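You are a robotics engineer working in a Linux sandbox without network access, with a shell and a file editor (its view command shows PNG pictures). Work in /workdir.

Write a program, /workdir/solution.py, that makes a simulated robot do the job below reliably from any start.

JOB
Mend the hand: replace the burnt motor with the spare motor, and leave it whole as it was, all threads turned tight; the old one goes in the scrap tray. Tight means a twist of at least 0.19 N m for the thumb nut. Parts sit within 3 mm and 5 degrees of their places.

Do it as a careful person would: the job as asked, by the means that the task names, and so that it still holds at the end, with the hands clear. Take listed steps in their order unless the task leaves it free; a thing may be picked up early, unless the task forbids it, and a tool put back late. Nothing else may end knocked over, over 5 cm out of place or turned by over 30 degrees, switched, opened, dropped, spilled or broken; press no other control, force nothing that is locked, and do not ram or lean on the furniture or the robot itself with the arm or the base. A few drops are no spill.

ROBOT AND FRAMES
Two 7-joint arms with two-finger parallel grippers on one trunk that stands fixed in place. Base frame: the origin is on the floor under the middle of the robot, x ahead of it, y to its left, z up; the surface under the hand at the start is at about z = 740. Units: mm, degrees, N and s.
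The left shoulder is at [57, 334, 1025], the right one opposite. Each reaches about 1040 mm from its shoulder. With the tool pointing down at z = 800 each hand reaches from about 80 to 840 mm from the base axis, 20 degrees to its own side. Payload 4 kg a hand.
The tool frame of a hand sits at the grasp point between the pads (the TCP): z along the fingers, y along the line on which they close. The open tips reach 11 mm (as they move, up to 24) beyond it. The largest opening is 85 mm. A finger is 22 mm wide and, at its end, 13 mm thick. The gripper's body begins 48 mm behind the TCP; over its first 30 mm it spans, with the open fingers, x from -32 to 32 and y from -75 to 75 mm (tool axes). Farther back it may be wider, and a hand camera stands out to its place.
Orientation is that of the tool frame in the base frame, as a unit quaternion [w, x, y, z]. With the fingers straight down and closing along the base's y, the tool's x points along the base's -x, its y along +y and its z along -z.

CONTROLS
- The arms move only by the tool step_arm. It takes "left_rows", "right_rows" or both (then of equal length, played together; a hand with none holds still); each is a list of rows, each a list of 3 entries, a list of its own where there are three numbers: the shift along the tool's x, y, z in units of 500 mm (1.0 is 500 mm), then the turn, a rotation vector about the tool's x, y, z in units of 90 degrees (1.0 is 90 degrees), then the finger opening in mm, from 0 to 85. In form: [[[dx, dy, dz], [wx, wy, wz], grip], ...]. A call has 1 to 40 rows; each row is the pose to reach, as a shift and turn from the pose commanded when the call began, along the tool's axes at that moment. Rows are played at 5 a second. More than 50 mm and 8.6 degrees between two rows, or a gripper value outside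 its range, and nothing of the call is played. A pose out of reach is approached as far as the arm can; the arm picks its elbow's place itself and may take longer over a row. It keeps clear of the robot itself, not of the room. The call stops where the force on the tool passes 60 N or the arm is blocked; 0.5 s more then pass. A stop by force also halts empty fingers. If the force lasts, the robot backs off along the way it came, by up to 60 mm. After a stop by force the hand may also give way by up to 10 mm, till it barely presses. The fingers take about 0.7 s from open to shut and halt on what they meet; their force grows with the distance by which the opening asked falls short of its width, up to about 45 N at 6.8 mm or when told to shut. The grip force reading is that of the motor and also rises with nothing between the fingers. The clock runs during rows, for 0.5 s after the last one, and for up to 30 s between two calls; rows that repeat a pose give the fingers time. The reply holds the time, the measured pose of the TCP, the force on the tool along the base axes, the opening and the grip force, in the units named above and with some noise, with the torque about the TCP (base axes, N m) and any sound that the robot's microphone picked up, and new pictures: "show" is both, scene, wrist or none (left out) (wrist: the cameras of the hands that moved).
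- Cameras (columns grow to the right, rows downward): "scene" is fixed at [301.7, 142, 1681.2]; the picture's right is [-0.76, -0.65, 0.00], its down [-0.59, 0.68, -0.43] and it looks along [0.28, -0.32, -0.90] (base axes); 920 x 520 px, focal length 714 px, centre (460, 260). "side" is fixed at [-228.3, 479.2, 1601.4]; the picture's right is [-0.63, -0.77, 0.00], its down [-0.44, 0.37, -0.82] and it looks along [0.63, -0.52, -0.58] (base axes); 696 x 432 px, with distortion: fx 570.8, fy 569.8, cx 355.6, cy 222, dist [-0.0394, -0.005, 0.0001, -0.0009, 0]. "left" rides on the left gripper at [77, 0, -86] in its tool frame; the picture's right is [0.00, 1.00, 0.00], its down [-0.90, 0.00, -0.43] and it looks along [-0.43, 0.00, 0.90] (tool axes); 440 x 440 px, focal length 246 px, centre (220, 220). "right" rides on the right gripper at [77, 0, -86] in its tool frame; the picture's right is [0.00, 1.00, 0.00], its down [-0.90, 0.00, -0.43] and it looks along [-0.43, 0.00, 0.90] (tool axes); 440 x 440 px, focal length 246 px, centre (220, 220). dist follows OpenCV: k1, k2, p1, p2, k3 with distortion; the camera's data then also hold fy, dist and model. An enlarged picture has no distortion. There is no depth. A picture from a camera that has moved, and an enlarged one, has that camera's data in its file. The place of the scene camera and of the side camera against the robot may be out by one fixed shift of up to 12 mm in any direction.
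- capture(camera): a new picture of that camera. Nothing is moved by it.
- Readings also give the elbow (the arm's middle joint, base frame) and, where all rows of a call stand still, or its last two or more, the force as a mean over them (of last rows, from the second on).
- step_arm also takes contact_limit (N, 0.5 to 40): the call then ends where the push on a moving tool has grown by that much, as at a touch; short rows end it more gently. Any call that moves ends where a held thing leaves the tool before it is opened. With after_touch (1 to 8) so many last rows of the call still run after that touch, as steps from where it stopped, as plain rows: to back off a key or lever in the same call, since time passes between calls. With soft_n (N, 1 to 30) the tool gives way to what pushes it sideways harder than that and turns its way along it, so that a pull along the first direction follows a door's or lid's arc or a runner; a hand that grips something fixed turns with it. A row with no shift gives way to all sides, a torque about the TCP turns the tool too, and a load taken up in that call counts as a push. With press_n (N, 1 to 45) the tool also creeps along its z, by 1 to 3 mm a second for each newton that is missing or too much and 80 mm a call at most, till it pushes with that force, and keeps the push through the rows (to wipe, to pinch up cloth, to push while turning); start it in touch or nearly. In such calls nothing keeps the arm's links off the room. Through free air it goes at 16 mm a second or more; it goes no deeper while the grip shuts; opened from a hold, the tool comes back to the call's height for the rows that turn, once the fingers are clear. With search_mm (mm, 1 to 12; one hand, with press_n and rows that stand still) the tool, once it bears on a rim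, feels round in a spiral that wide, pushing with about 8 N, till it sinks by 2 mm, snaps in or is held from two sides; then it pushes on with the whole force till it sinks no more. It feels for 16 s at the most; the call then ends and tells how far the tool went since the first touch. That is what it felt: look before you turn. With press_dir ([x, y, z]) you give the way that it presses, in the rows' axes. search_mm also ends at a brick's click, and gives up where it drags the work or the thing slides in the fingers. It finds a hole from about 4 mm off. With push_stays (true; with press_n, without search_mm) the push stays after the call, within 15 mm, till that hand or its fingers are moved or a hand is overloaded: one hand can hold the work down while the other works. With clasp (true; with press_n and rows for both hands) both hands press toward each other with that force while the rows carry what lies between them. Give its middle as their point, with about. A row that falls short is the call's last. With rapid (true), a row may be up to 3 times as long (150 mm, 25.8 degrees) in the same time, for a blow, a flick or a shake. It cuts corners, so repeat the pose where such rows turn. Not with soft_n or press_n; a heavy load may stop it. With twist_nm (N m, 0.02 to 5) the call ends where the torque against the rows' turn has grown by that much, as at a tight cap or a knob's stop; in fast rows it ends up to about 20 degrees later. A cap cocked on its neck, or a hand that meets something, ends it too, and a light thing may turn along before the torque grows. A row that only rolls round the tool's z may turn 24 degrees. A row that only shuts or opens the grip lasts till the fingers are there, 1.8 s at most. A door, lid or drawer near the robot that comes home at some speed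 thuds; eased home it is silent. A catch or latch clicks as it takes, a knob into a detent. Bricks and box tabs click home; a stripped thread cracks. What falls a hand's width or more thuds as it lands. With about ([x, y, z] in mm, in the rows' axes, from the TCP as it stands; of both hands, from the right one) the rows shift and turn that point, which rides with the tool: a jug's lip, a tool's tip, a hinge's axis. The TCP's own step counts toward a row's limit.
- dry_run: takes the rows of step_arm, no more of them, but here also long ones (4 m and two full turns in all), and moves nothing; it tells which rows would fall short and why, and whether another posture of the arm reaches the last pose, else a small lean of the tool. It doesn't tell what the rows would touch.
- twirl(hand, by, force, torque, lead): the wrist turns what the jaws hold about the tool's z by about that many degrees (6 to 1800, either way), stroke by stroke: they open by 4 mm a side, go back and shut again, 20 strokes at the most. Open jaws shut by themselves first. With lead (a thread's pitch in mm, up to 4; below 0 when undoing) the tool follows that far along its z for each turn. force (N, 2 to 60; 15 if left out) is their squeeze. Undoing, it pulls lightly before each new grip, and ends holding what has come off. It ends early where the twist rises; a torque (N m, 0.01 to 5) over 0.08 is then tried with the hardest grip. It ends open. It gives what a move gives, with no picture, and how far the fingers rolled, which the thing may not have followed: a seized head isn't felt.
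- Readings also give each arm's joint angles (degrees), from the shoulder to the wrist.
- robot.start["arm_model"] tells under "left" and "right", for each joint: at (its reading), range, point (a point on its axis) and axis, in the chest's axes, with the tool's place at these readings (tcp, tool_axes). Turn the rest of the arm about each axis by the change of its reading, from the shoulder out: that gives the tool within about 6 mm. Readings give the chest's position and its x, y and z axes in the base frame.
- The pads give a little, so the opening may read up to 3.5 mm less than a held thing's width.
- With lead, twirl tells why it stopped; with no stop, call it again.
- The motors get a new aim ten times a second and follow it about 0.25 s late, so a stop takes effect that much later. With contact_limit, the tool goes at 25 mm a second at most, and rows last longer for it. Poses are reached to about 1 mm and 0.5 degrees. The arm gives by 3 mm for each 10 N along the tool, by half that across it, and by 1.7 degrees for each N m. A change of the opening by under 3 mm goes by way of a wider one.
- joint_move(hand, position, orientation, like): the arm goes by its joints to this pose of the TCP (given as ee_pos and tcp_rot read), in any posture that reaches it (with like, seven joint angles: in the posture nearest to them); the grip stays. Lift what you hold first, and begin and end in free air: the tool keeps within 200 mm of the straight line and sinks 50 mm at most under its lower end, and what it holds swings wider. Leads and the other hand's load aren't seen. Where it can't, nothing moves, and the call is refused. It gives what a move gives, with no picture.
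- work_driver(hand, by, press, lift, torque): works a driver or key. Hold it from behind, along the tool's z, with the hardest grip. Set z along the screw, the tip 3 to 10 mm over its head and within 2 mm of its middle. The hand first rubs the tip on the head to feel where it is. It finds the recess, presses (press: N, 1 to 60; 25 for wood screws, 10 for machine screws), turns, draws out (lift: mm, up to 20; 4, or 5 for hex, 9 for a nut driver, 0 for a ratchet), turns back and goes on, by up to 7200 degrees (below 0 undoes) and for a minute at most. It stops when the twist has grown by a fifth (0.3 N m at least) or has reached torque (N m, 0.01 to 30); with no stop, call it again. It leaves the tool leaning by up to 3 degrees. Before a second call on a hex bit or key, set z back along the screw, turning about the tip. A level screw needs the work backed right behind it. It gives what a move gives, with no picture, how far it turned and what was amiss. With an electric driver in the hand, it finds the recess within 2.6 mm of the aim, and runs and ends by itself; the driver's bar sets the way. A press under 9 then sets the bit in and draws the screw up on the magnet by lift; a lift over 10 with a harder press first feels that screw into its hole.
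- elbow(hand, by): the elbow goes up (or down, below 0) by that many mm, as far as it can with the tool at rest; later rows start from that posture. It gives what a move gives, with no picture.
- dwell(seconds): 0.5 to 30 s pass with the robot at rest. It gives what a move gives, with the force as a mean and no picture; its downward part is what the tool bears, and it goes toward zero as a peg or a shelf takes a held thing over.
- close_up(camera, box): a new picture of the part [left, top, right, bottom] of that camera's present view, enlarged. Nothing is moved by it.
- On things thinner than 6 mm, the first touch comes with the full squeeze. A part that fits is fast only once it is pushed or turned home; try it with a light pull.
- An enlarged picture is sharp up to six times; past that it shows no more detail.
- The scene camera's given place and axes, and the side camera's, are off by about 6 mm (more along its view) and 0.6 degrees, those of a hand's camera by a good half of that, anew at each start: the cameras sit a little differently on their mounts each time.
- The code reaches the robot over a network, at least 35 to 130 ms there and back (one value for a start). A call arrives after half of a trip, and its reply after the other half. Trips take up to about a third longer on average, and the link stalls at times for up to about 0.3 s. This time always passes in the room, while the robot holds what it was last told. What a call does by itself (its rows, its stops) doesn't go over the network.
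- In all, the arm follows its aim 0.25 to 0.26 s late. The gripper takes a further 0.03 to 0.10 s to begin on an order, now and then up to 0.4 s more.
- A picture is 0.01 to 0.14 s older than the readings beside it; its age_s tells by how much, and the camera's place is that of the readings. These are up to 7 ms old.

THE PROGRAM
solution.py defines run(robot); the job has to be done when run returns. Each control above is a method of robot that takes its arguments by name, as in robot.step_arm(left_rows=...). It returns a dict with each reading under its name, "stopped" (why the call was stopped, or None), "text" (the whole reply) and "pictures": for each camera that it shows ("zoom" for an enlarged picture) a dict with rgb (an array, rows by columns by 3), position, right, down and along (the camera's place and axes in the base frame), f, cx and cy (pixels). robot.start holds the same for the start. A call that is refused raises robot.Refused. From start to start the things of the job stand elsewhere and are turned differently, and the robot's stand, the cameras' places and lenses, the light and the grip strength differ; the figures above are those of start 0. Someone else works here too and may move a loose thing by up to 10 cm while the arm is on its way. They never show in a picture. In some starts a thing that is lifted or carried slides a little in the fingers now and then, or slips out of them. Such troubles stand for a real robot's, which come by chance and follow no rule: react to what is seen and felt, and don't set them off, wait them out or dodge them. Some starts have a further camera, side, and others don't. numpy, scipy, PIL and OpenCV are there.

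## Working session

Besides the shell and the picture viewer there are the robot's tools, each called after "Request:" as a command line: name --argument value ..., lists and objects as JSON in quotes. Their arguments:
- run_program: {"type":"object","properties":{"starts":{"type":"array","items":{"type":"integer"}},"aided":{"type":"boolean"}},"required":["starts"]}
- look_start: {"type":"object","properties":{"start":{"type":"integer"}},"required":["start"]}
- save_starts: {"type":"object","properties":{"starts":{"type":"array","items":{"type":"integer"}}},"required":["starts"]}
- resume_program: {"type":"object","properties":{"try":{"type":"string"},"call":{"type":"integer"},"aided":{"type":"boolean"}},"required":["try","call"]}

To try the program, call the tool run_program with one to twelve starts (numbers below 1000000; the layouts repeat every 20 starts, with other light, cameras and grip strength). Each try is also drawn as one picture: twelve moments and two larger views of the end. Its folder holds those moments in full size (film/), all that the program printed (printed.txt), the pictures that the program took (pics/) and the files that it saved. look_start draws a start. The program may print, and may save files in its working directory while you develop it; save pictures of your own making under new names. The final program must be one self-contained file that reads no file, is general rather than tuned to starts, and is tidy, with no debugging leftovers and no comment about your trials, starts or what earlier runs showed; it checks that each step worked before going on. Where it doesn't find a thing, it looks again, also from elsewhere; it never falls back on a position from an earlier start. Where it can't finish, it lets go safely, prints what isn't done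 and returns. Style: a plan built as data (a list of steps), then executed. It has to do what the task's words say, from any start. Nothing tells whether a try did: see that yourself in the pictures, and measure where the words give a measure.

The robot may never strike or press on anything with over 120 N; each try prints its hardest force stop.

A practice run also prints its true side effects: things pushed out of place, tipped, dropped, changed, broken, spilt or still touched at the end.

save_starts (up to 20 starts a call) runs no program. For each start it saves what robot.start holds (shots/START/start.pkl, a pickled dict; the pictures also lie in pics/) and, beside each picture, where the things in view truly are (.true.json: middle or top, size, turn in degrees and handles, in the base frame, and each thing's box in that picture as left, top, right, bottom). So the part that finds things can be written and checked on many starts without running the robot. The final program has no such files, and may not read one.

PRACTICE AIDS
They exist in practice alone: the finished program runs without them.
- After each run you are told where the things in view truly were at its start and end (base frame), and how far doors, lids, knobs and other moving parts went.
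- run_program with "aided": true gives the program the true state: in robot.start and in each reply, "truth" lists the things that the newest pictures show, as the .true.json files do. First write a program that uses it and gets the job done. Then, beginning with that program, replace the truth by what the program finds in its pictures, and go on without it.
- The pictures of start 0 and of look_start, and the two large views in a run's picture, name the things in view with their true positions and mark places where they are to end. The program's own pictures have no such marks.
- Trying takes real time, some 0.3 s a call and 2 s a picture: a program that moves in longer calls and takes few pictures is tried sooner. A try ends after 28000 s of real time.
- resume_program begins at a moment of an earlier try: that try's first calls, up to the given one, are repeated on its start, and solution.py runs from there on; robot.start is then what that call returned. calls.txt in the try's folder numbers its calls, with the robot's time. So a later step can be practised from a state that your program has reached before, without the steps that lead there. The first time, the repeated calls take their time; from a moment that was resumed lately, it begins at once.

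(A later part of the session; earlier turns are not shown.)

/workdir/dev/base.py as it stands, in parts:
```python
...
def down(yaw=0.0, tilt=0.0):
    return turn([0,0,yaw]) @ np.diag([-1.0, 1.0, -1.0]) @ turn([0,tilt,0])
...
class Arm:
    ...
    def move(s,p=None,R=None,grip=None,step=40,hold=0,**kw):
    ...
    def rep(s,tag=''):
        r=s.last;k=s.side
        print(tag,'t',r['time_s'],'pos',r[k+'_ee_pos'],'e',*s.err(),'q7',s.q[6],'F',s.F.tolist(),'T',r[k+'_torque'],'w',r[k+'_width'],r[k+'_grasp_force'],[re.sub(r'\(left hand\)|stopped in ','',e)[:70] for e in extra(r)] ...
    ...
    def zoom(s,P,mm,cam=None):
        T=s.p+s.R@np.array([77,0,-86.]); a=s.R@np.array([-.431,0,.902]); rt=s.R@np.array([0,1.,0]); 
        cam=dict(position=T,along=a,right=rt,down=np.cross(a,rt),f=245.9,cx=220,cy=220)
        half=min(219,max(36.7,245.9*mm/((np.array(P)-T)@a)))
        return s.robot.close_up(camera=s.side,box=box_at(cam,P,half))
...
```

View /tmp/a.png

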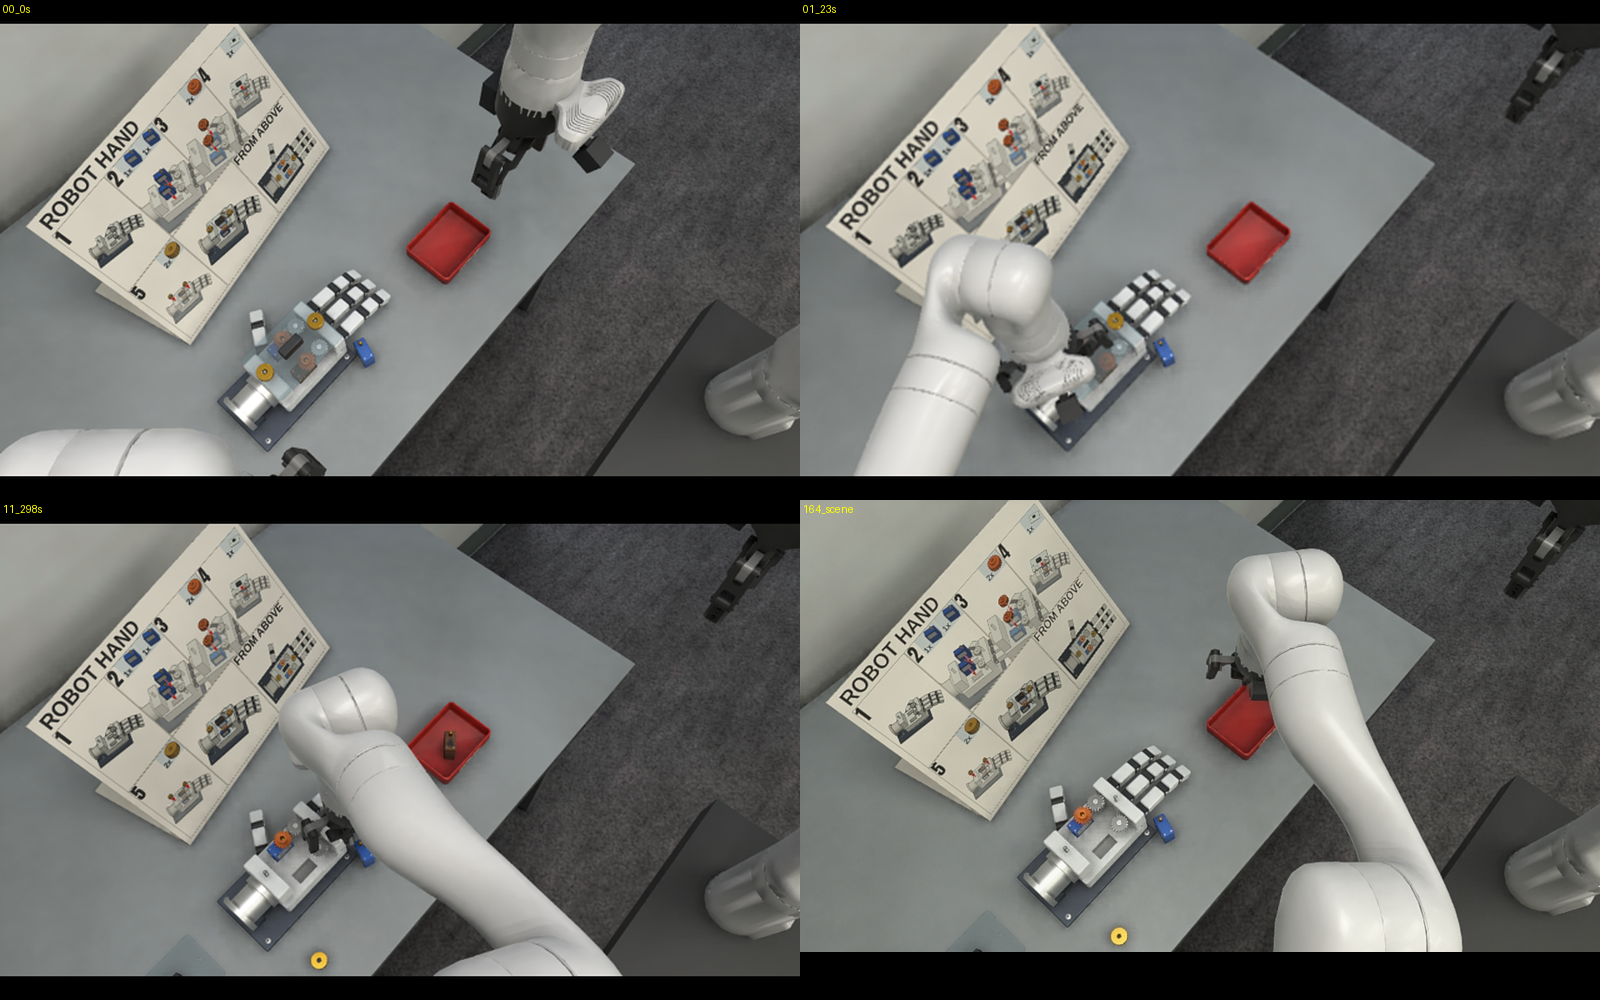

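```bash
cd /workdir; cat dev/base.py > solution.py; cat >> solution.py <<'E'
def run(robot):
    t0=time.time()
    L=Arm(robot,'left'); R=Arm(robot,'right')
    T={}
    def note(r):
        for t in r.get('truth',[]):
            if 'centre' in t: T[t['name']+str(round(t['centre'][1]/20)) if t['name']=='thumb nut' else t['name']]=t
    note(robot.start)
    pics=[]
    def keep(tag,r,k):
        note(r); pics.append((tag,r['pictures'][k]))
    R.move([330,-480,1150],down(20,0),hold=1); R.rep('right')
    L.move([330,480,1150],down(40,0),hold=1); L.rep('left')
    keep('scene',robot.capture(camera='scene'),'scene')
    keep('right',robot.capture(camera='right'),'right')
    keep('left',robot.capture(camera='left'),'left')
    c=np.array(T['gear guard']['centre'])
    L.move([c[0]-30,c[1]+60,1100],down(30,0),hold=1); L.rep('over')
    keep('over',robot.capture(camera='left'),'left')
    for yaw,tilt,z in ((20,-15,905),(90,0,950),(160,15,905),(250,0,895)):
        Rr=down(yaw,tilt)
        L.move(np.array([c[0],c[1],845])-(z-845)*Rr[:,2],Rr,hold=2); L.rep('cal')
        for s in (1,-1):
            keep('cal',L.zoom([c[0],c[1]+49*s,845],24),'zoom')
    keep('full',robot.capture(camera='left'),'left')
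    pickle.dump(dict(pics=pics,truth=T),open('data.pkl','wb'))
    print('real',t0,time.time()-t0)
E
```

```text
(no output)
```

Request:
run_program --starts '[1,2,5,10,12,14,17,18]' --aided true

```text
start 1: the program ran to its end; ended at 22 s after 20 calls; force stops 0; side effects: none; picture: runs/009_start1/film.png
truly, at the start (base frame, mm): finger motor middle [614.0, 164.0, 798.0], turned -90.0 degrees; spare motor middle [554.0, 348.0, 764.0], turned -171.0 degrees; drive gear middle [566.0, 155.0, 818.0], turned -90.0 degrees; drive gear middle [614.0, 155.0, 818.0], turned -90.0 degrees; gear guard middle [590.0, 157.0, 838.0], turned -90.0 degrees; thumb nut middle [590.0, 206.0, 838.0], turned -90.0 degrees; thumb nut middle [590.0, 108.0, 838.0], turned -90.0 degrees; burnt motor middle [566.0, 164.0, 798.0], turned -90.0 degrees; scrap tray top [550.0, -150.0, 744.0], turned -90.0 degrees; scrap tray middle [550.0, -150.0, 753.0], turned -90.0 degrees
truly, at the end (base frame, mm): finger motor middle [614.0, 164.0, 798.0], turned -90.0 degrees; spare motor middle [554.0, 348.0, 764.0], turned -171.0 degrees; drive gear middle [566.0, 155.0, 818.0], turned -90.0 degrees; drive gear middle [614.0, 155.0, 818.0], turned -90.0 degrees; gear guard middle [590.0, 157.0, 838.0], turned -90.0 degrees; thumb nut middle [590.0, 206.0, 838.0], turned -90.0 degrees; thumb nut middle [590.0, 108.0, 838.0], turned -90.0 degrees; burnt motor middle [566.0, 164.0, 798.0], turned -90.0 degrees; scrap tray top [550.0, -150.0, 744.0], turned -90.0 degrees; leaflet middle [818.0, 77.0, 873.0], turned -103.0 degrees; scrap tray middle [550.0, -150.0, 753.0], turned -90.0 degrees
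right t 4.7 pos [329.4, -481.3, 1150.5] e [-0.3, -0.7, 0.2] [0.0, -0.1, -0.0] q7 175.3 F [-0.3, -0.7, 0.8] T [0.0, 0.01, 0.0] w 85.0 0.0 []
left t 6.8 pos [329.0, 479.1, 1149.4] e [-0.5, -0.4, -0.3] [0.0, -0.1, -0.1] q7 134.9 F [0.0, 0.0, -0.5] T [-0.03, -0.01, -0.01] w 85.2 0.0 []
over t 9.9 pos [560.2, 217.8, 1099.9] e [0.1, 0.5, -0.1] [-0.1, 0.1, 0.3] q7 112.3 F [-0.5, -0.6, 0.6] T [-0.01, -0.01, -0.02] w 85.2 0.1 []
cal t 12.2 pos [575.0, 152.9, 902.2] e [-0.3, 0.9, -0.6] [0.1, 0.1, 0.0] q7 93.6 F [0.55, -0.2, -1.06] T [0.02, -0.03, 0.01] w 85.2 0.0 []
cal t 15.2 pos [590.9, 157.2, 950.2] e [0.7, 0.2, 0.2] [-0.1, 0.1, -0.3] q7 49.3 F [0.13, 0.1, 0.22] T [0.02, -0.01, -0.01] w 85.2 0.1 []
cal t 18.2 pos [575.7, 162.8, 903.6] e [0.2, 0.4, 0.5] [-0.1, 0.1, -0.1] q7 -20.0 F [0.41, 0.1, -0.14] T [0.0, -0.02, 0.01] w 85.2 0.1 []
cal t 21.8 pos [590.6, 157.1, 895.6] e [0.5, 0.1, 0.5] [-0.1, -0.1, 0.0] q7 -93.0 F [0.06, 0.26, 0.05] T [-0.04, 0.02, 0.0] w 85.2 0.0 []
real 1797845122.9936404 29.644075393676758

start 2: the program ran to its end; ended at 23 s after 20 calls; force stops 0; side effects: none; picture: runs/009_start2/film.png
truly, at the start (base frame, mm): finger motor middle [564.0, 114.0, 798.0], turned -90.0 degrees; spare motor middle [395.0, 362.0, 764.0], turned 126.0 degrees; drive gear middle [516.0, 105.0, 818.0], turned -90.0 degrees; drive gear middle [564.0, 105.0, 818.0], turned -90.0 degrees; gear guard middle [540.0, 107.0, 838.0], turned -90.0 degrees; thumb nut middle [540.0, 156.0, 838.0], turned -90.0 degrees; thumb nut middle [540.0, 58.0, 838.0], turned -90.0 degrees; burnt motor middle [516.0, 114.0, 798.0], turned -90.0 degrees; scrap tray top [500.0, -200.0, 744.0], turned -90.0 degrees; scrap tray middle [500.0, -200.0, 753.0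], turned -90.0 degrees
truly, at the end (base frame, mm): finger motor middle [564.0, 114.0, 798.0], turned -90.0 degrees; spare motor middle [395.0, 362.0, 764.0], turned 126.0 degrees; drive gear middle [516.0, 105.0, 818.0], turned -90.0 degrees; drive gear middle [564.0, 105.0, 818.0], turned -90.0 degrees; gear guard middle [540.0, 107.0, 838.0], turned -90.0 degrees; thumb nut middle [540.0, 156.0, 838.0], turned -90.0 degrees; thumb nut middle [540.0, 58.0, 838.0], turned -90.0 degrees; burnt motor middle [516.0, 114.0, 798.0], turned -90.0 degrees; scrap tray top [500.0, -200.0, 744.0], turned -90.0 degrees; leaflet middle [834.0, -15.0, 873.0], turned -107.0 degrees; scrap tray middle [500.0, -200.0, 753.0], turned -90.0 degrees
right t 4.1 pos [332.4, -481.5, 1150.8] e [1.2, -0.8, 0.4] [0.1, -0.2, -0.0] q7 176.0 F [-0.4, 1.3, 0.0] T [-0.01, -0.02, 0.01] w 85.3 0.0 []
left t 6.5 pos [330.2, 478.4, 1148.2] e [0.1, -0.8, -0.9] [0.0, 0.0, -0.1] q7 169.1 F [-1.2, -0.1, 0.5] T [0.01, 0.0, 0.0] w 85.3 0.0 []
over t 9.9 pos [509.7, 167.0, 1102.5] e [-0.2, 0.0, 1.7] [0.0, 0.0, 0.1] q7 124.1 F [-0.8, 0.7, 0.5] T [-0.04, 0.01, -0.01] w 85.3 0.1 []
cal t 12.4 pos [527.2, 100.6, 902.6] e [1.3, -0.8, -0.3] [0.1, -0.0, 0.0] q7 107.2 F [0.09, -0.15, -0.78] T [0.01, 0.02, 0.0] w 85.3 0.0 []
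cal t 15.6 pos [540.2, 107.9, 950.5] e [0.2, 0.7, 0.4] [-0.1, -0.1, -0.1] q7 62.9 F [-0.22, -0.06, 0.27] T [-0.01, 0.02, -0.01] w 85.3 0.0 []
cal t 18.8 pos [525.5, 113.1, 903.0] e [0.1, 0.7, 0.0] [0.0, -0.1, 0.1] q7 1.3 F [0.02, 0.14, -0.08] T [0.01, 0.0, 0.0] w 85.3 0.1 []
cal t 22.6 pos [539.6, 107.4, 895.9] e [-0.3, 0.3, 0.8] [0.1, -0.1, 0.0] q7 -75.0 F [-0.01, -0.26, 0.0] T [0.0, 0.01, 0.03] w 85.3 0.1 []
real 1797845097.3702133 31.64318609237671

start 5: the program ran to its end; ended at 22 s after 20 calls; force stops 0; side effects: none; picture: runs/009_start5/film.png
truly, at the start (base frame, mm): finger motor middle [714.0, 164.0, 798.0], turned -90.0 degrees; spare motor middle [784.0, 319.0, 764.0], turned -30.0 degrees; drive gear middle [666.0, 155.0, 818.0], turned -90.0 degrees; drive gear middle [714.0, 155.0, 818.0], turned -90.0 degrees; gear guard middle [690.0, 157.0, 838.0], turned -90.0 degrees; thumb nut middle [690.0, 206.0, 838.0], turned -90.0 degrees; thumb nut middle [690.0, 108.0, 838.0], turned -90.0 degrees; burnt motor middle [666.0, 164.0, 798.0], turned -90.0 degrees; scrap tray top [650.0, -150.0, 744.0], turned -90.0 degrees; scrap tray middle [650.0, -150.0, 753.0], turned -90.0 degrees
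truly, at the end (base frame, mm): finger motor middle [714.0, 164.0, 798.0], turned -90.0 degrees; spare motor middle [784.0, 319.0, 764.0], turned -30.0 degrees; drive gear middle [666.0, 155.0, 818.0], turned -90.0 degrees; drive gear middle [714.0, 155.0, 818.0], turned -90.0 degrees; gear guard middle [690.0, 157.0, 838.0], turned -90.0 degrees; thumb nut middle [690.0, 206.0, 838.0], turned -90.0 degrees; thumb nut middle [690.0, 108.0, 838.0], turned -90.0 degrees; burnt motor middle [666.0, 164.0, 798.0], turned -90.0 degrees; scrap tray top [650.0, -150.0, 744.0], turned -90.0 degrees; scrap tray middle [650.0, -150.0, 753.0], turned -90.0 degrees; leaflet middle [1065.0, 41.0, 873.0], turned -85.0 degrees
right t 3.8 pos [330.1, -480.2, 1149.6] e [0.1, -0.1, -0.2] [-0.0, 0.1, -0.2] q7 175.5 F [-0.6, -0.3, -0.1] T [-0.02, -0.04, 0.02] w 85.1 0.0 []
left t 6.0 pos [331.1, 479.0, 1150.8] e [0.6, -0.5, 0.4] [-0.1, -0.1, 0.1] q7 169.3 F [0.5, -0.7, -0.1] T [0.03, 0.01, -0.05] w 85.2 0.1 []
over t 9.5 pos [657.0, 218.4, 1098.4] e [-2.0, 0.9, -1.1] [0.0, 0.0, -0.1] q7 132.2 F [-0.8, 0.4, 0.0] T [0.01, -0.05, 0.0] w 85.2 0.0 []
cal t 11.9 pos [673.6, 151.8, 901.4] e [-1.4, 0.1, -1.2] [0.0, 0.1, -0.1] q7 116.9 F [0.47, -0.89, -0.57] T [-0.04, 0.03, 0.03] w 85.2 0.1 []
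cal t 15.0 pos [690.3, 155.9, 949.1] e [0.2, -0.9, -0.7] [-0.1, 0.2, 0.0] q7 67.6 F [0.14, -0.23, 0.05] T [0.02, 0.01, 0.01] w 85.2 0.0 []
cal t 18.0 pos [675.8, 162.6, 902.1] e [0.3, 0.2, -0.7] [-0.1, -0.0, -0.2] q7 1.5 F [0.11, -0.05, 0.05] T [-0.02, 0.0, -0.01] w 85.2 0.1 []
cal t 21.6 pos [689.8, 156.1, 894.8] e [-0.2, -0.8, -0.2] [0.1, 0.1, -0.1] q7 -80.6 F [-0.29, -0.03, 0.29] T [-0.04, 0.01, -0.05] w 85.2 0.3 []
real 1797845126.3410587 28.693894147872925

start 10: the program ran to its end; ended at 21 s after 20 calls; force stops 0; side effects: none; picture: runs/009_start10/film.png
truly, at the start (base frame, mm): finger motor middle [664.0, 14.0, 798.0], turned -90.0 degrees; spare motor middle [625.0, 174.0, 764.0], turned 170.0 degrees; drive gear middle [616.0, 5.0, 818.0], turned -90.0 degrees; drive gear middle [664.0, 5.0, 818.0], turned -90.0 degrees; gear guard middle [640.0, 7.0, 838.0], turned -90.0 degrees; thumb nut middle [640.0, 56.0, 838.0], turned -90.0 degrees; thumb nut middle [640.0, -42.0, 838.0], turned -90.0 degrees; burnt motor middle [616.0, 14.0, 798.0], turned -90.0 degrees; scrap tray top [600.0, -300.0, 744.0], turned -90.0 degrees; scrap tray middle [600.0, -300.0, 753.0], turned -90.0 degrees
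truly, at the end (base frame, mm): finger motor middle [664.0, 14.0, 798.0], turned -90.0 degrees; spare motor middle [625.0, 174.0, 764.0], turned 170.0 degrees; drive gear middle [616.0, 5.0, 818.0], turned -90.0 degrees; drive gear middle [664.0, 5.0, 818.0], turned -90.0 degrees; gear guard middle [640.0, 7.0, 838.0], turned -90.0 degrees; thumb nut middle [640.0, 56.0, 838.0], turned -90.0 degrees; thumb nut middle [640.0, -42.0, 838.0], turned -90.0 degrees; burnt motor middle [616.0, 14.0, 798.0], turned -90.0 degrees; scrap tray top [600.0, -300.0, 744.0], turned -90.0 degrees; scrap tray middle [600.0, -300.0, 753.0], turned -90.0 degrees; leaflet middle [994.0, 90.0, 873.0], turned -86.0 degrees
right t 2.5 pos [329.1, -480.0, 1149.3] e [-0.4, 0.0, -0.4] [0.0, -0.1, -0.0] q7 175.7 F [-1.1, 0.7, -0.3] T [-0.02, -0.04, 0.03] w 85.2 0.0 []
left t 5.0 pos [328.5, 479.7, 1149.1] e [-0.8, -0.2, -0.5] [-0.1, 0.1, -0.1] q7 169.5 F [0.6, -0.2, -0.4] T [0.02, -0.02, 0.0] w 85.2 0.1 []
over t 8.8 pos [611.3, 66.6, 1100.5] e [0.9, -0.3, 0.3] [0.1, 0.1, 0.1] q7 121.3 F [0.1, 0.9, -0.1] T [-0.01, -0.01, 0.02] w 85.2 0.0 []
cal t 11.2 pos [626.3, 1.9, 902.9] e [0.7, 0.2, -0.0] [0.1, -0.2, 0.1] q7 111.9 F [0.61, -0.06, -0.76] T [0.02, -0.02, -0.06] w 85.2 0.1 []
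cal t 14.2 pos [640.6, 7.1, 949.9] e [0.5, 0.1, -0.1] [0.0, 0.0, -0.1] q7 59.6 F [-0.27, 0.07, 0.41] T [0.01, 0.01, -0.01] w 85.2 0.0 []
cal t 17.1 pos [625.7, 13.5, 904.0] e [0.2, 1.0, 0.9] [-0.2, -0.1, -0.0] q7 -5.6 F [0.44, -0.26, 0.11] T [0.0, 0.0, -0.02] w 85.2 0.1 []
cal t 20.7 pos [640.3, 8.3, 894.6] e [0.2, 1.1, -0.3] [0.1, -0.0, -0.2] q7 -88.8 F [0.31, -0.31, 0.15] T [-0.02, 0.03, 0.02] w 85.2 0.2 []
real 1797845097.3580594 28.508525371551514

start 12: the program ran to its end; ended at 21 s after 20 calls; force stops 0; side effects: none; picture: runs/009_start12/film.png
truly, at the start (base frame, mm): finger motor middle [614.0, 14.0, 798.0], turned -90.0 degrees; spare motor middle [777.0, 118.0, 764.0], turned 174.0 degrees; drive gear middle [566.0, 5.0, 818.0], turned -90.0 degrees; drive gear middle [614.0, 5.0, 818.0], turned -90.0 degrees; gear guard middle [590.0, 7.0, 838.0], turned -90.0 degrees; thumb nut middle [590.0, 56.0, 838.0], turned -90.0 degrees; thumb nut middle [590.0, -42.0, 838.0], turned -90.0 degrees; burnt motor middle [566.0, 14.0, 798.0], turned -90.0 degrees; scrap tray top [550.0, -300.0, 744.0], turned -90.0 degrees; scrap tray middle [550.0, -300.0, 753.0], turned -90.0 degrees
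truly, at the end (base frame, mm): finger motor middle [614.0, 14.0, 798.0], turned -90.0 degrees; spare motor middle [777.0, 118.0, 764.0], turned 174.0 degrees; drive gear middle [566.0, 5.0, 818.0], turned -90.0 degrees; drive gear middle [614.0, 5.0, 818.0], turned -90.0 degrees; gear guard middle [590.0, 7.0, 838.0], turned -90.0 degrees; thumb nut middle [590.0, 56.0, 838.0], turned -90.0 degrees; thumb nut middle [590.0, -42.0, 838.0], turned -90.0 degrees; burnt motor middle [566.0, 14.0, 798.0], turned -90.0 degrees; scrap tray top [550.0, -300.0, 744.0], turned -90.0 degrees; scrap tray middle [550.0, -300.0, 753.0], turned -90.0 degrees; leaflet middle [938.0, 79.0, 873.0], turned -92.0 degrees
right t 3.2 pos [329.6, -480.4, 1152.2] e [-0.2, -0.2, 1.1] [0.1, 0.0, 0.0] q7 176.0 F [0.5, -0.2, 1.4] T [-0.01, 0.0, 0.02] w 85.1 0.0 []
left t 5.9 pos [329.5, 481.8, 1149.9] e [-0.2, 0.9, -0.0] [-0.1, -0.0, 0.1] q7 169.9 F [0.2, 0.1, -0.1] T [0.02, 0.04, 0.01] w 85.2 0.0 []
over t 9.3 pos [560.7, 66.8, 1097.2] e [0.5, -0.1, -1.9] [0.1, 0.0, 0.1] q7 113.6 F [1.3, 0.4, 0.1] T [-0.05, 0.0, -0.04] w 85.2 0.0 []
cal t 11.5 pos [575.3, 0.9, 903.4] e [-0.1, -0.6, 0.3] [0.0, 0.2, -0.1] q7 102.2 F [0.19, -0.18, -0.49] T [0.01, -0.01, 0.0] w 85.2 0.1 []
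cal t 14.4 pos [589.0, 6.7, 949.6] e [-0.8, -0.2, -0.3] [-0.1, 0.0, 0.1] q7 52.9 F [0.02, -0.32, 0.12] T [0.01, 0.0, -0.01] w 85.2 0.0 []
cal t 17.2 pos [575.3, 12.6, 902.3] e [-0.1, 0.2, -0.5] [0.0, -0.2, 0.0] q7 -14.2 F [0.06, -0.08, -0.13] T [0.04, -0.01, 0.0] w 85.2 0.0 []
cal t 20.7 pos [589.8, 7.7, 894.0] e [-0.2, 0.6, -0.8] [0.2, 0.1, -0.2] q7 -90.7 F [0.02, 0.06, 0.03] T [0.03, 0.02, 0.01] w 85.2 0.1 []
real 1797845124.9657705 28.040387392044067

start 14: the program ran to its end; ended at 21 s after 20 calls; force stops 0; side effects: none; picture: runs/009_start14/film.png
truly, at the start (base frame, mm): finger motor middle [514.0, 64.0, 798.0], turned -90.0 degrees; spare motor middle [361.0, 238.0, 764.0], turned -44.0 degrees; drive gear middle [466.0, 55.0, 818.0], turned -90.0 degrees; drive gear middle [514.0, 55.0, 818.0], turned -90.0 degrees; gear guard middle [490.0, 57.0, 838.0], turned -90.0 degrees; thumb nut middle [490.0, 106.0, 838.0], turned -90.0 degrees; thumb nut middle [490.0, 8.0, 838.0], turned -90.0 degrees; burnt motor middle [466.0, 64.0, 798.0], turned -90.0 degrees; scrap tray top [373.0, 58.0, 744.0], turned -180.0 degrees; scrap tray middle [373.0, 58.0, 753.0], turned -180.0 degrees; leaflet middle [788.0, -78.0, 873.0], turned -70.0 degrees
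truly, at the end (base frame, mm): finger motor middle [514.0, 64.0, 798.0], turned -90.0 degrees; spare motor middle [361.0, 238.0, 764.0], turned -44.0 degrees; drive gear middle [466.0, 55.0, 818.0], turned -90.0 degrees; drive gear middle [514.0, 55.0, 818.0], turned -90.0 degrees; gear guard middle [490.0, 57.0, 838.0], turned -90.0 degrees; thumb nut middle [490.0, 106.0, 838.0], turned -90.0 degrees; thumb nut middle [490.0, 8.0, 838.0], turned -90.0 degrees; burnt motor middle [466.0, 64.0, 798.0], turned -90.0 degrees; scrap tray top [373.0, 58.0, 744.0], turned -180.0 degrees; scrap tray middle [373.0, 58.0, 753.0], turned -180.0 degrees; leaflet middle [788.0, -78.0, 873.0], turned -70.0 degrees
right t 3.8 pos [329.3, -480.9, 1149.4] e [-0.3, -0.4, -0.3] [0.0, -0.2, 0.0] q7 175.8 F [-0.6, -0.3, -0.2] T [-0.04, 0.0, 0.0] w 85.3 0.0 []
left t 6.1 pos [329.3, 480.2, 1150.9] e [-0.3, 0.1, 0.5] [0.0, 0.1, 0.1] q7 169.4 F [0.6, 1.0, -0.2] T [-0.03, -0.02, 0.01] w 85.0 0.1 []
over t 9.1 pos [459.9, 116.6, 1102.0] e [-0.1, -0.3, 1.3] [0.1, 0.1, -0.1] q7 112.2 F [0.2, -0.3, -0.2] T [0.01, -0.01, 0.01] w 85.0 0.0 []
cal t 11.3 pos [476.0, 51.3, 901.6] e [0.4, -0.3, -1.0] [-0.1, -0.2, -0.0] q7 92.1 F [0.53, -0.06, -1.01] T [0.02, -0.03, -0.01] w 85.0 0.1 []
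cal t 14.2 pos [490.2, 57.5, 949.7] e [0.2, 0.4, -0.2] [-0.2, 0.1, -0.1] q7 50.2 F [0.04, 0.06, 0.23] T [-0.04, 0.04, 0.0] w 85.0 0.0 []
cal t 17.1 pos [476.7, 62.3, 903.4] e [1.1, -0.0, 0.4] [-0.1, -0.0, -0.1] q7 -17.3 F [-0.11, 0.01, -0.01] T [0.04, 0.0, -0.02] w 85.0 0.1 []
cal t 20.6 pos [489.9, 57.4, 894.5] e [-0.1, 0.3, -0.4] [0.1, -0.2, 0.0] q7 -89.0 F [0.17, 0.42, 0.36] T [-0.02, -0.03, -0.03] w 85.0 0.0 []
real 1797845124.4200184 28.433107137680054

start 17: the program ran to its end; ended at 22 s after 20 calls; force stops 0; side effects: none; picture: runs/009_start17/film.png
truly, at the start (base frame, mm): finger motor middle [664.0, 214.0, 798.0], turned -90.0 degrees; spare motor middle [639.0, 422.0, 764.0], turned -87.0 degrees; drive gear middle [616.0, 205.0, 818.0], turned -90.0 degrees; drive gear middle [664.0, 205.0, 818.0], turned -90.0 degrees; gear guard middle [640.0, 207.0, 838.0], turned -90.0 degrees; thumb nut middle [640.0, 256.0, 838.0], turned -90.0 degrees; thumb nut middle [640.0, 158.0, 838.0], turned -90.0 degrees; burnt motor middle [616.0, 214.0, 798.0], turned -90.0 degrees; scrap tray top [600.0, -100.0, 744.0], turned -90.0 degrees; scrap tray middle [600.0, -100.0, 753.0], turned -90.0 degrees
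truly, at the end (base frame, mm): finger motor middle [664.0, 214.0, 798.0], turned -90.0 degrees; spare motor middle [639.0, 422.0, 764.0], turned -87.0 degrees; drive gear middle [616.0, 205.0, 818.0], turned -90.0 degrees; drive gear middle [664.0, 205.0, 818.0], turned -90.0 degrees; gear guard middle [640.0, 207.0, 838.0], turned -90.0 degrees; thumb nut middle [640.0, 256.0, 838.0], turned -90.0 degrees; thumb nut middle [640.0, 158.0, 838.0], turned -90.0 degrees; burnt motor middle [616.0, 214.0, 798.0], turned -90.0 degrees; scrap tray top [600.0, -100.0, 744.0], turned -90.0 degrees; leaflet middle [867.0, 85.0, 873.0], turned -80.0 degrees; scrap tray middle [600.0, -100.0, 753.0], turned -90.0 degrees
right t 4.7 pos [328.6, -479.0, 1149.0] e [-0.7, 0.5, -0.5] [-0.0, 0.1, -0.1] q7 175.9 F [0.7, -0.5, 0.3] T [-0.02, 0.01, 0.04] w 85.1 0.0 []
left t 6.9 pos [330.2, 480.0, 1153.3] e [0.1, 0.0, 1.6] [-0.1, -0.0, -0.0] q7 123.8 F [-0.5, -0.2, 0.0] T [0.01, 0.01, 0.0] w 85.2 0.0 []
over t 9.8 pos [611.8, 266.6, 1099.6] e [1.2, -0.3, -0.3] [0.1, 0.0, 0.0] q7 119.4 F [-0.2, 0.3, 0.9] T [-0.01, -0.02, -0.01] w 85.2 0.0 []
cal t 12.1 pos [625.8, 200.6, 900.9] e [0.3, -0.8, -1.5] [-0.1, 0.1, -0.0] q7 99.7 F [0.5, -0.48, -1.0] T [-0.01, 0.01, -0.03] w 85.2 0.1 []
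cal t 15.1 pos [639.5, 207.4, 949.3] e [-0.4, 0.3, -0.6] [0.1, -0.3, -0.1] q7 52.6 F [-0.01, 0.14, 0.15] T [-0.01, 0.01, -0.01] w 85.2 0.0 []
cal t 18.1 pos [624.1, 214.1, 901.7] e [-1.1, 1.5, -1.0] [-0.1, -0.0, 0.1] q7 -21.1 F [0.25, -0.06, -0.19] T [0.0, -0.02, 0.02] w 85.2 0.0 []
cal t 21.7 pos [639.8, 207.2, 894.5] e [-0.2, 0.2, -0.4] [-0.2, 0.2, 0.2] q7 -93.1 F [-0.11, -0.03, -0.04] T [0.0, 0.0, 0.0] w 85.2 0.0 []
real 1797845097.3555377 30.917470693588257

start 18: the program ran to its end; ended at 23 s after 20 calls; force stops 0; side effects: none; picture: runs/009_start18/film.png
truly, at the start (base frame, mm): finger motor middle [714.0, 114.0, 798.0], turned -90.0 degrees; spare motor middle [823.0, 369.0, 764.0], turned -133.0 degrees; drive gear middle [666.0, 105.0, 818.0], turned -90.0 degrees; drive gear middle [714.0, 105.0, 818.0], turned -90.0 degrees; gear guard middle [690.0, 107.0, 838.0], turned -90.0 degrees; thumb nut middle [690.0, 156.0, 838.0], turned -90.0 degrees; thumb nut middle [690.0, 58.0, 838.0], turned -90.0 degrees; burnt motor middle [666.0, 114.0, 798.0], turned -90.0 degrees; scrap tray top [650.0, -200.0, 744.0], turned -90.0 degrees
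truly, at the end (base frame, mm): finger motor middle [714.0, 114.0, 798.0], turned -90.0 degrees; spare motor middle [823.0, 369.0, 764.0], turned -133.0 degrees; drive gear middle [666.0, 105.0, 818.0], turned -90.0 degrees; drive gear middle [714.0, 105.0, 818.0], turned -90.0 degrees; gear guard middle [690.0, 107.0, 838.0], turned -90.0 degrees; thumb nut middle [690.0, 156.0, 838.0], turned -90.0 degrees; thumb nut middle [690.0, 58.0, 838.0], turned -90.0 degrees; burnt motor middle [666.0, 114.0, 798.0], turned -90.0 degrees; scrap tray top [650.0, -200.0, 744.0], turned -90.0 degrees; leaflet middle [1015.0, 136.0, 873.0], turned -105.0 degrees; scrap tray middle [650.0, -200.0, 753.0], turned -90.0 degrees
right t 4.5 pos [330.0, -480.6, 1149.6] e [0.0, -0.3, -0.2] [-0.1, 0.0, -0.1] q7 175.5 F [0.1, 0.1, 0.0] T [-0.03, -0.02, 0.01] w 85.3 0.1 []
left t 7.1 pos [329.7, 479.4, 1150.4] e [-0.2, -0.3, 0.2] [0.1, -0.0, 0.1] q7 169.5 F [0.5, 0.2, 0.0] T [0.01, -0.03, 0.0] w 85.2 0.1 []
over t 10.8 pos [659.4, 166.7, 1099.6] e [-0.4, -0.2, -0.3] [-0.1, 0.1, -0.1] q7 130.8 F [-1.0, 0.3, 0.3] T [0.0, -0.01, -0.01] w 85.2 0.1 []
cal t 13.2 pos [675.0, 102.0, 903.4] e [-0.3, 0.2, 0.3] [-0.0, -0.0, -0.2] q7 113.5 F [0.42, 0.03, -0.59] T [0.01, -0.03, 0.01] w 85.2 0.2 []
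cal t 16.1 pos [689.7, 107.1, 950.0] e [-0.2, 0.1, 0.0] [0.1, 0.1, 0.0] q7 64.2 F [0.08, 0.26, 0.41] T [-0.01, -0.02, 0.0] w 85.2 0.1 []
cal t 19.0 pos [675.9, 111.5, 903.6] e [0.4, -0.7, 0.5] [-0.1, -0.0, -0.0] q7 -6.9 F [0.03, -0.03, 0.37] T [0.02, 0.06, -0.03] w 85.2 0.0 []
cal t 22.4 pos [690.0, 107.4, 894.5] e [0.0, 0.3, -0.4] [0.0, 0.0, 0.0] q7 -86.4 F [0.05, 0.08, 0.25] T [-0.02, -0.03, 0.0] w 85.2 0.0 []
real 1797845097.3810902 30.423714876174927
```

```bash
cd /workdir; ls runs; grep real runs/*/printed.txt | tail -8; ls runs/009*
```

```text
002_start0
003_start0
004_start0
005_start0
006_start0
007_start0
008_start0
009_start1
009_start10
009_start12
009_start14
009_start17
009_start18
009_start2
009_start5
runs/009_start1/printed.txt:real 1797845122.9936404 29.644075393676758
runs/009_start10/printed.txt:real 1797845097.3580594 28.508525371551514
runs/009_start12/printed.txt:real 1797845124.9657705 28.040387392044067
runs/009_start14/printed.txt:real 1797845124.4200184 28.433107137680054
runs/009_start17/printed.txt:real 1797845097.3555377 30.917470693588257
runs/009_start18/printed.txt:real 1797845097.3810902 30.423714876174927
runs/009_start2/printed.txt:real 1797845097.3702133 31.64318609237671
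runs/009_start5/printed.txt:real 1797845126.3410587 28.693894147872925
runs/009_start1:
calls.txt
data.pkl
film
film.png
pics
printed.txt
solution.py

runs/009_start10:
calls.txt
data.pkl
film
film.png
pics
printed.txt
solution.py

runs/009_start12:
calls.txt
data.pkl
film
film.png
pics
printed.txt
solution.py

runs/009_start14:
calls.txt
data.pkl
film
film.png
pics
printed.txt
solution.py

runs/009_start17:
calls.txt
data.pkl
film
film.png
pics
printed.txt
solution.py

runs/009_start18:
calls.txt
data.pkl
film
film.png
pics
printed.txt
solution.py

runs/009_start2:
calls.txt
data.pkl
film
film.png
pics
printed.txt
solution.py

runs/009_start5:
calls.txt
data.pkl
film
film.png
pics
printed.txt
solution.py
```

```bash
cd /workdir; cat > dev/v.py <<'E'
import pickle,numpy as np,cv2
from PIL import Image
def grid(ims,cols,out,S=None):
    if S: ims=[cv2.resize(i,(S,int(S*i.shape[0]/i.shape[1])),interpolation=cv2.INTER_AREA) for i in ims]
    ims=[np.dstack([i]*3) if i.ndim==2 else i for i in ims]
    h=max(i.shape[0] for i in ims); w=max(i.shape[1] for i in ims)
    W=np.zeros((h*((len(ims)+cols-1)//cols),w*cols,3),np.uint8)
    for k,i in enumerate(ims): W[(k//cols)*h:(k//cols)*h+i.shape[0],(k%cols)*w:(k%cols)*w+i.shape[1]]=i
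    Image.fromarray(W).save(out)
def data(s): return pickle.load(open(f'/workdir/runs/009_start{s}/data.pkl','rb'))
SS=[1,2,5,10,12,14,17,18]
E
cd dev; python3 -c "
from v import *
ims=[]
for s in SS:
    d=data(s)['pics']
    ims+=[d[2][1]['rgb'],d[3][1]['rgb']]
grid(ims,4,'/tmp/a.png',400)
ims=[]
for s in SS:
    d=data(s)['pics']
    ims+=[p['rgb'] for t,p in d if t=='cal']
grid(ims,8,'/tmp/b.png',180)
"
```

```text
(no output)
```

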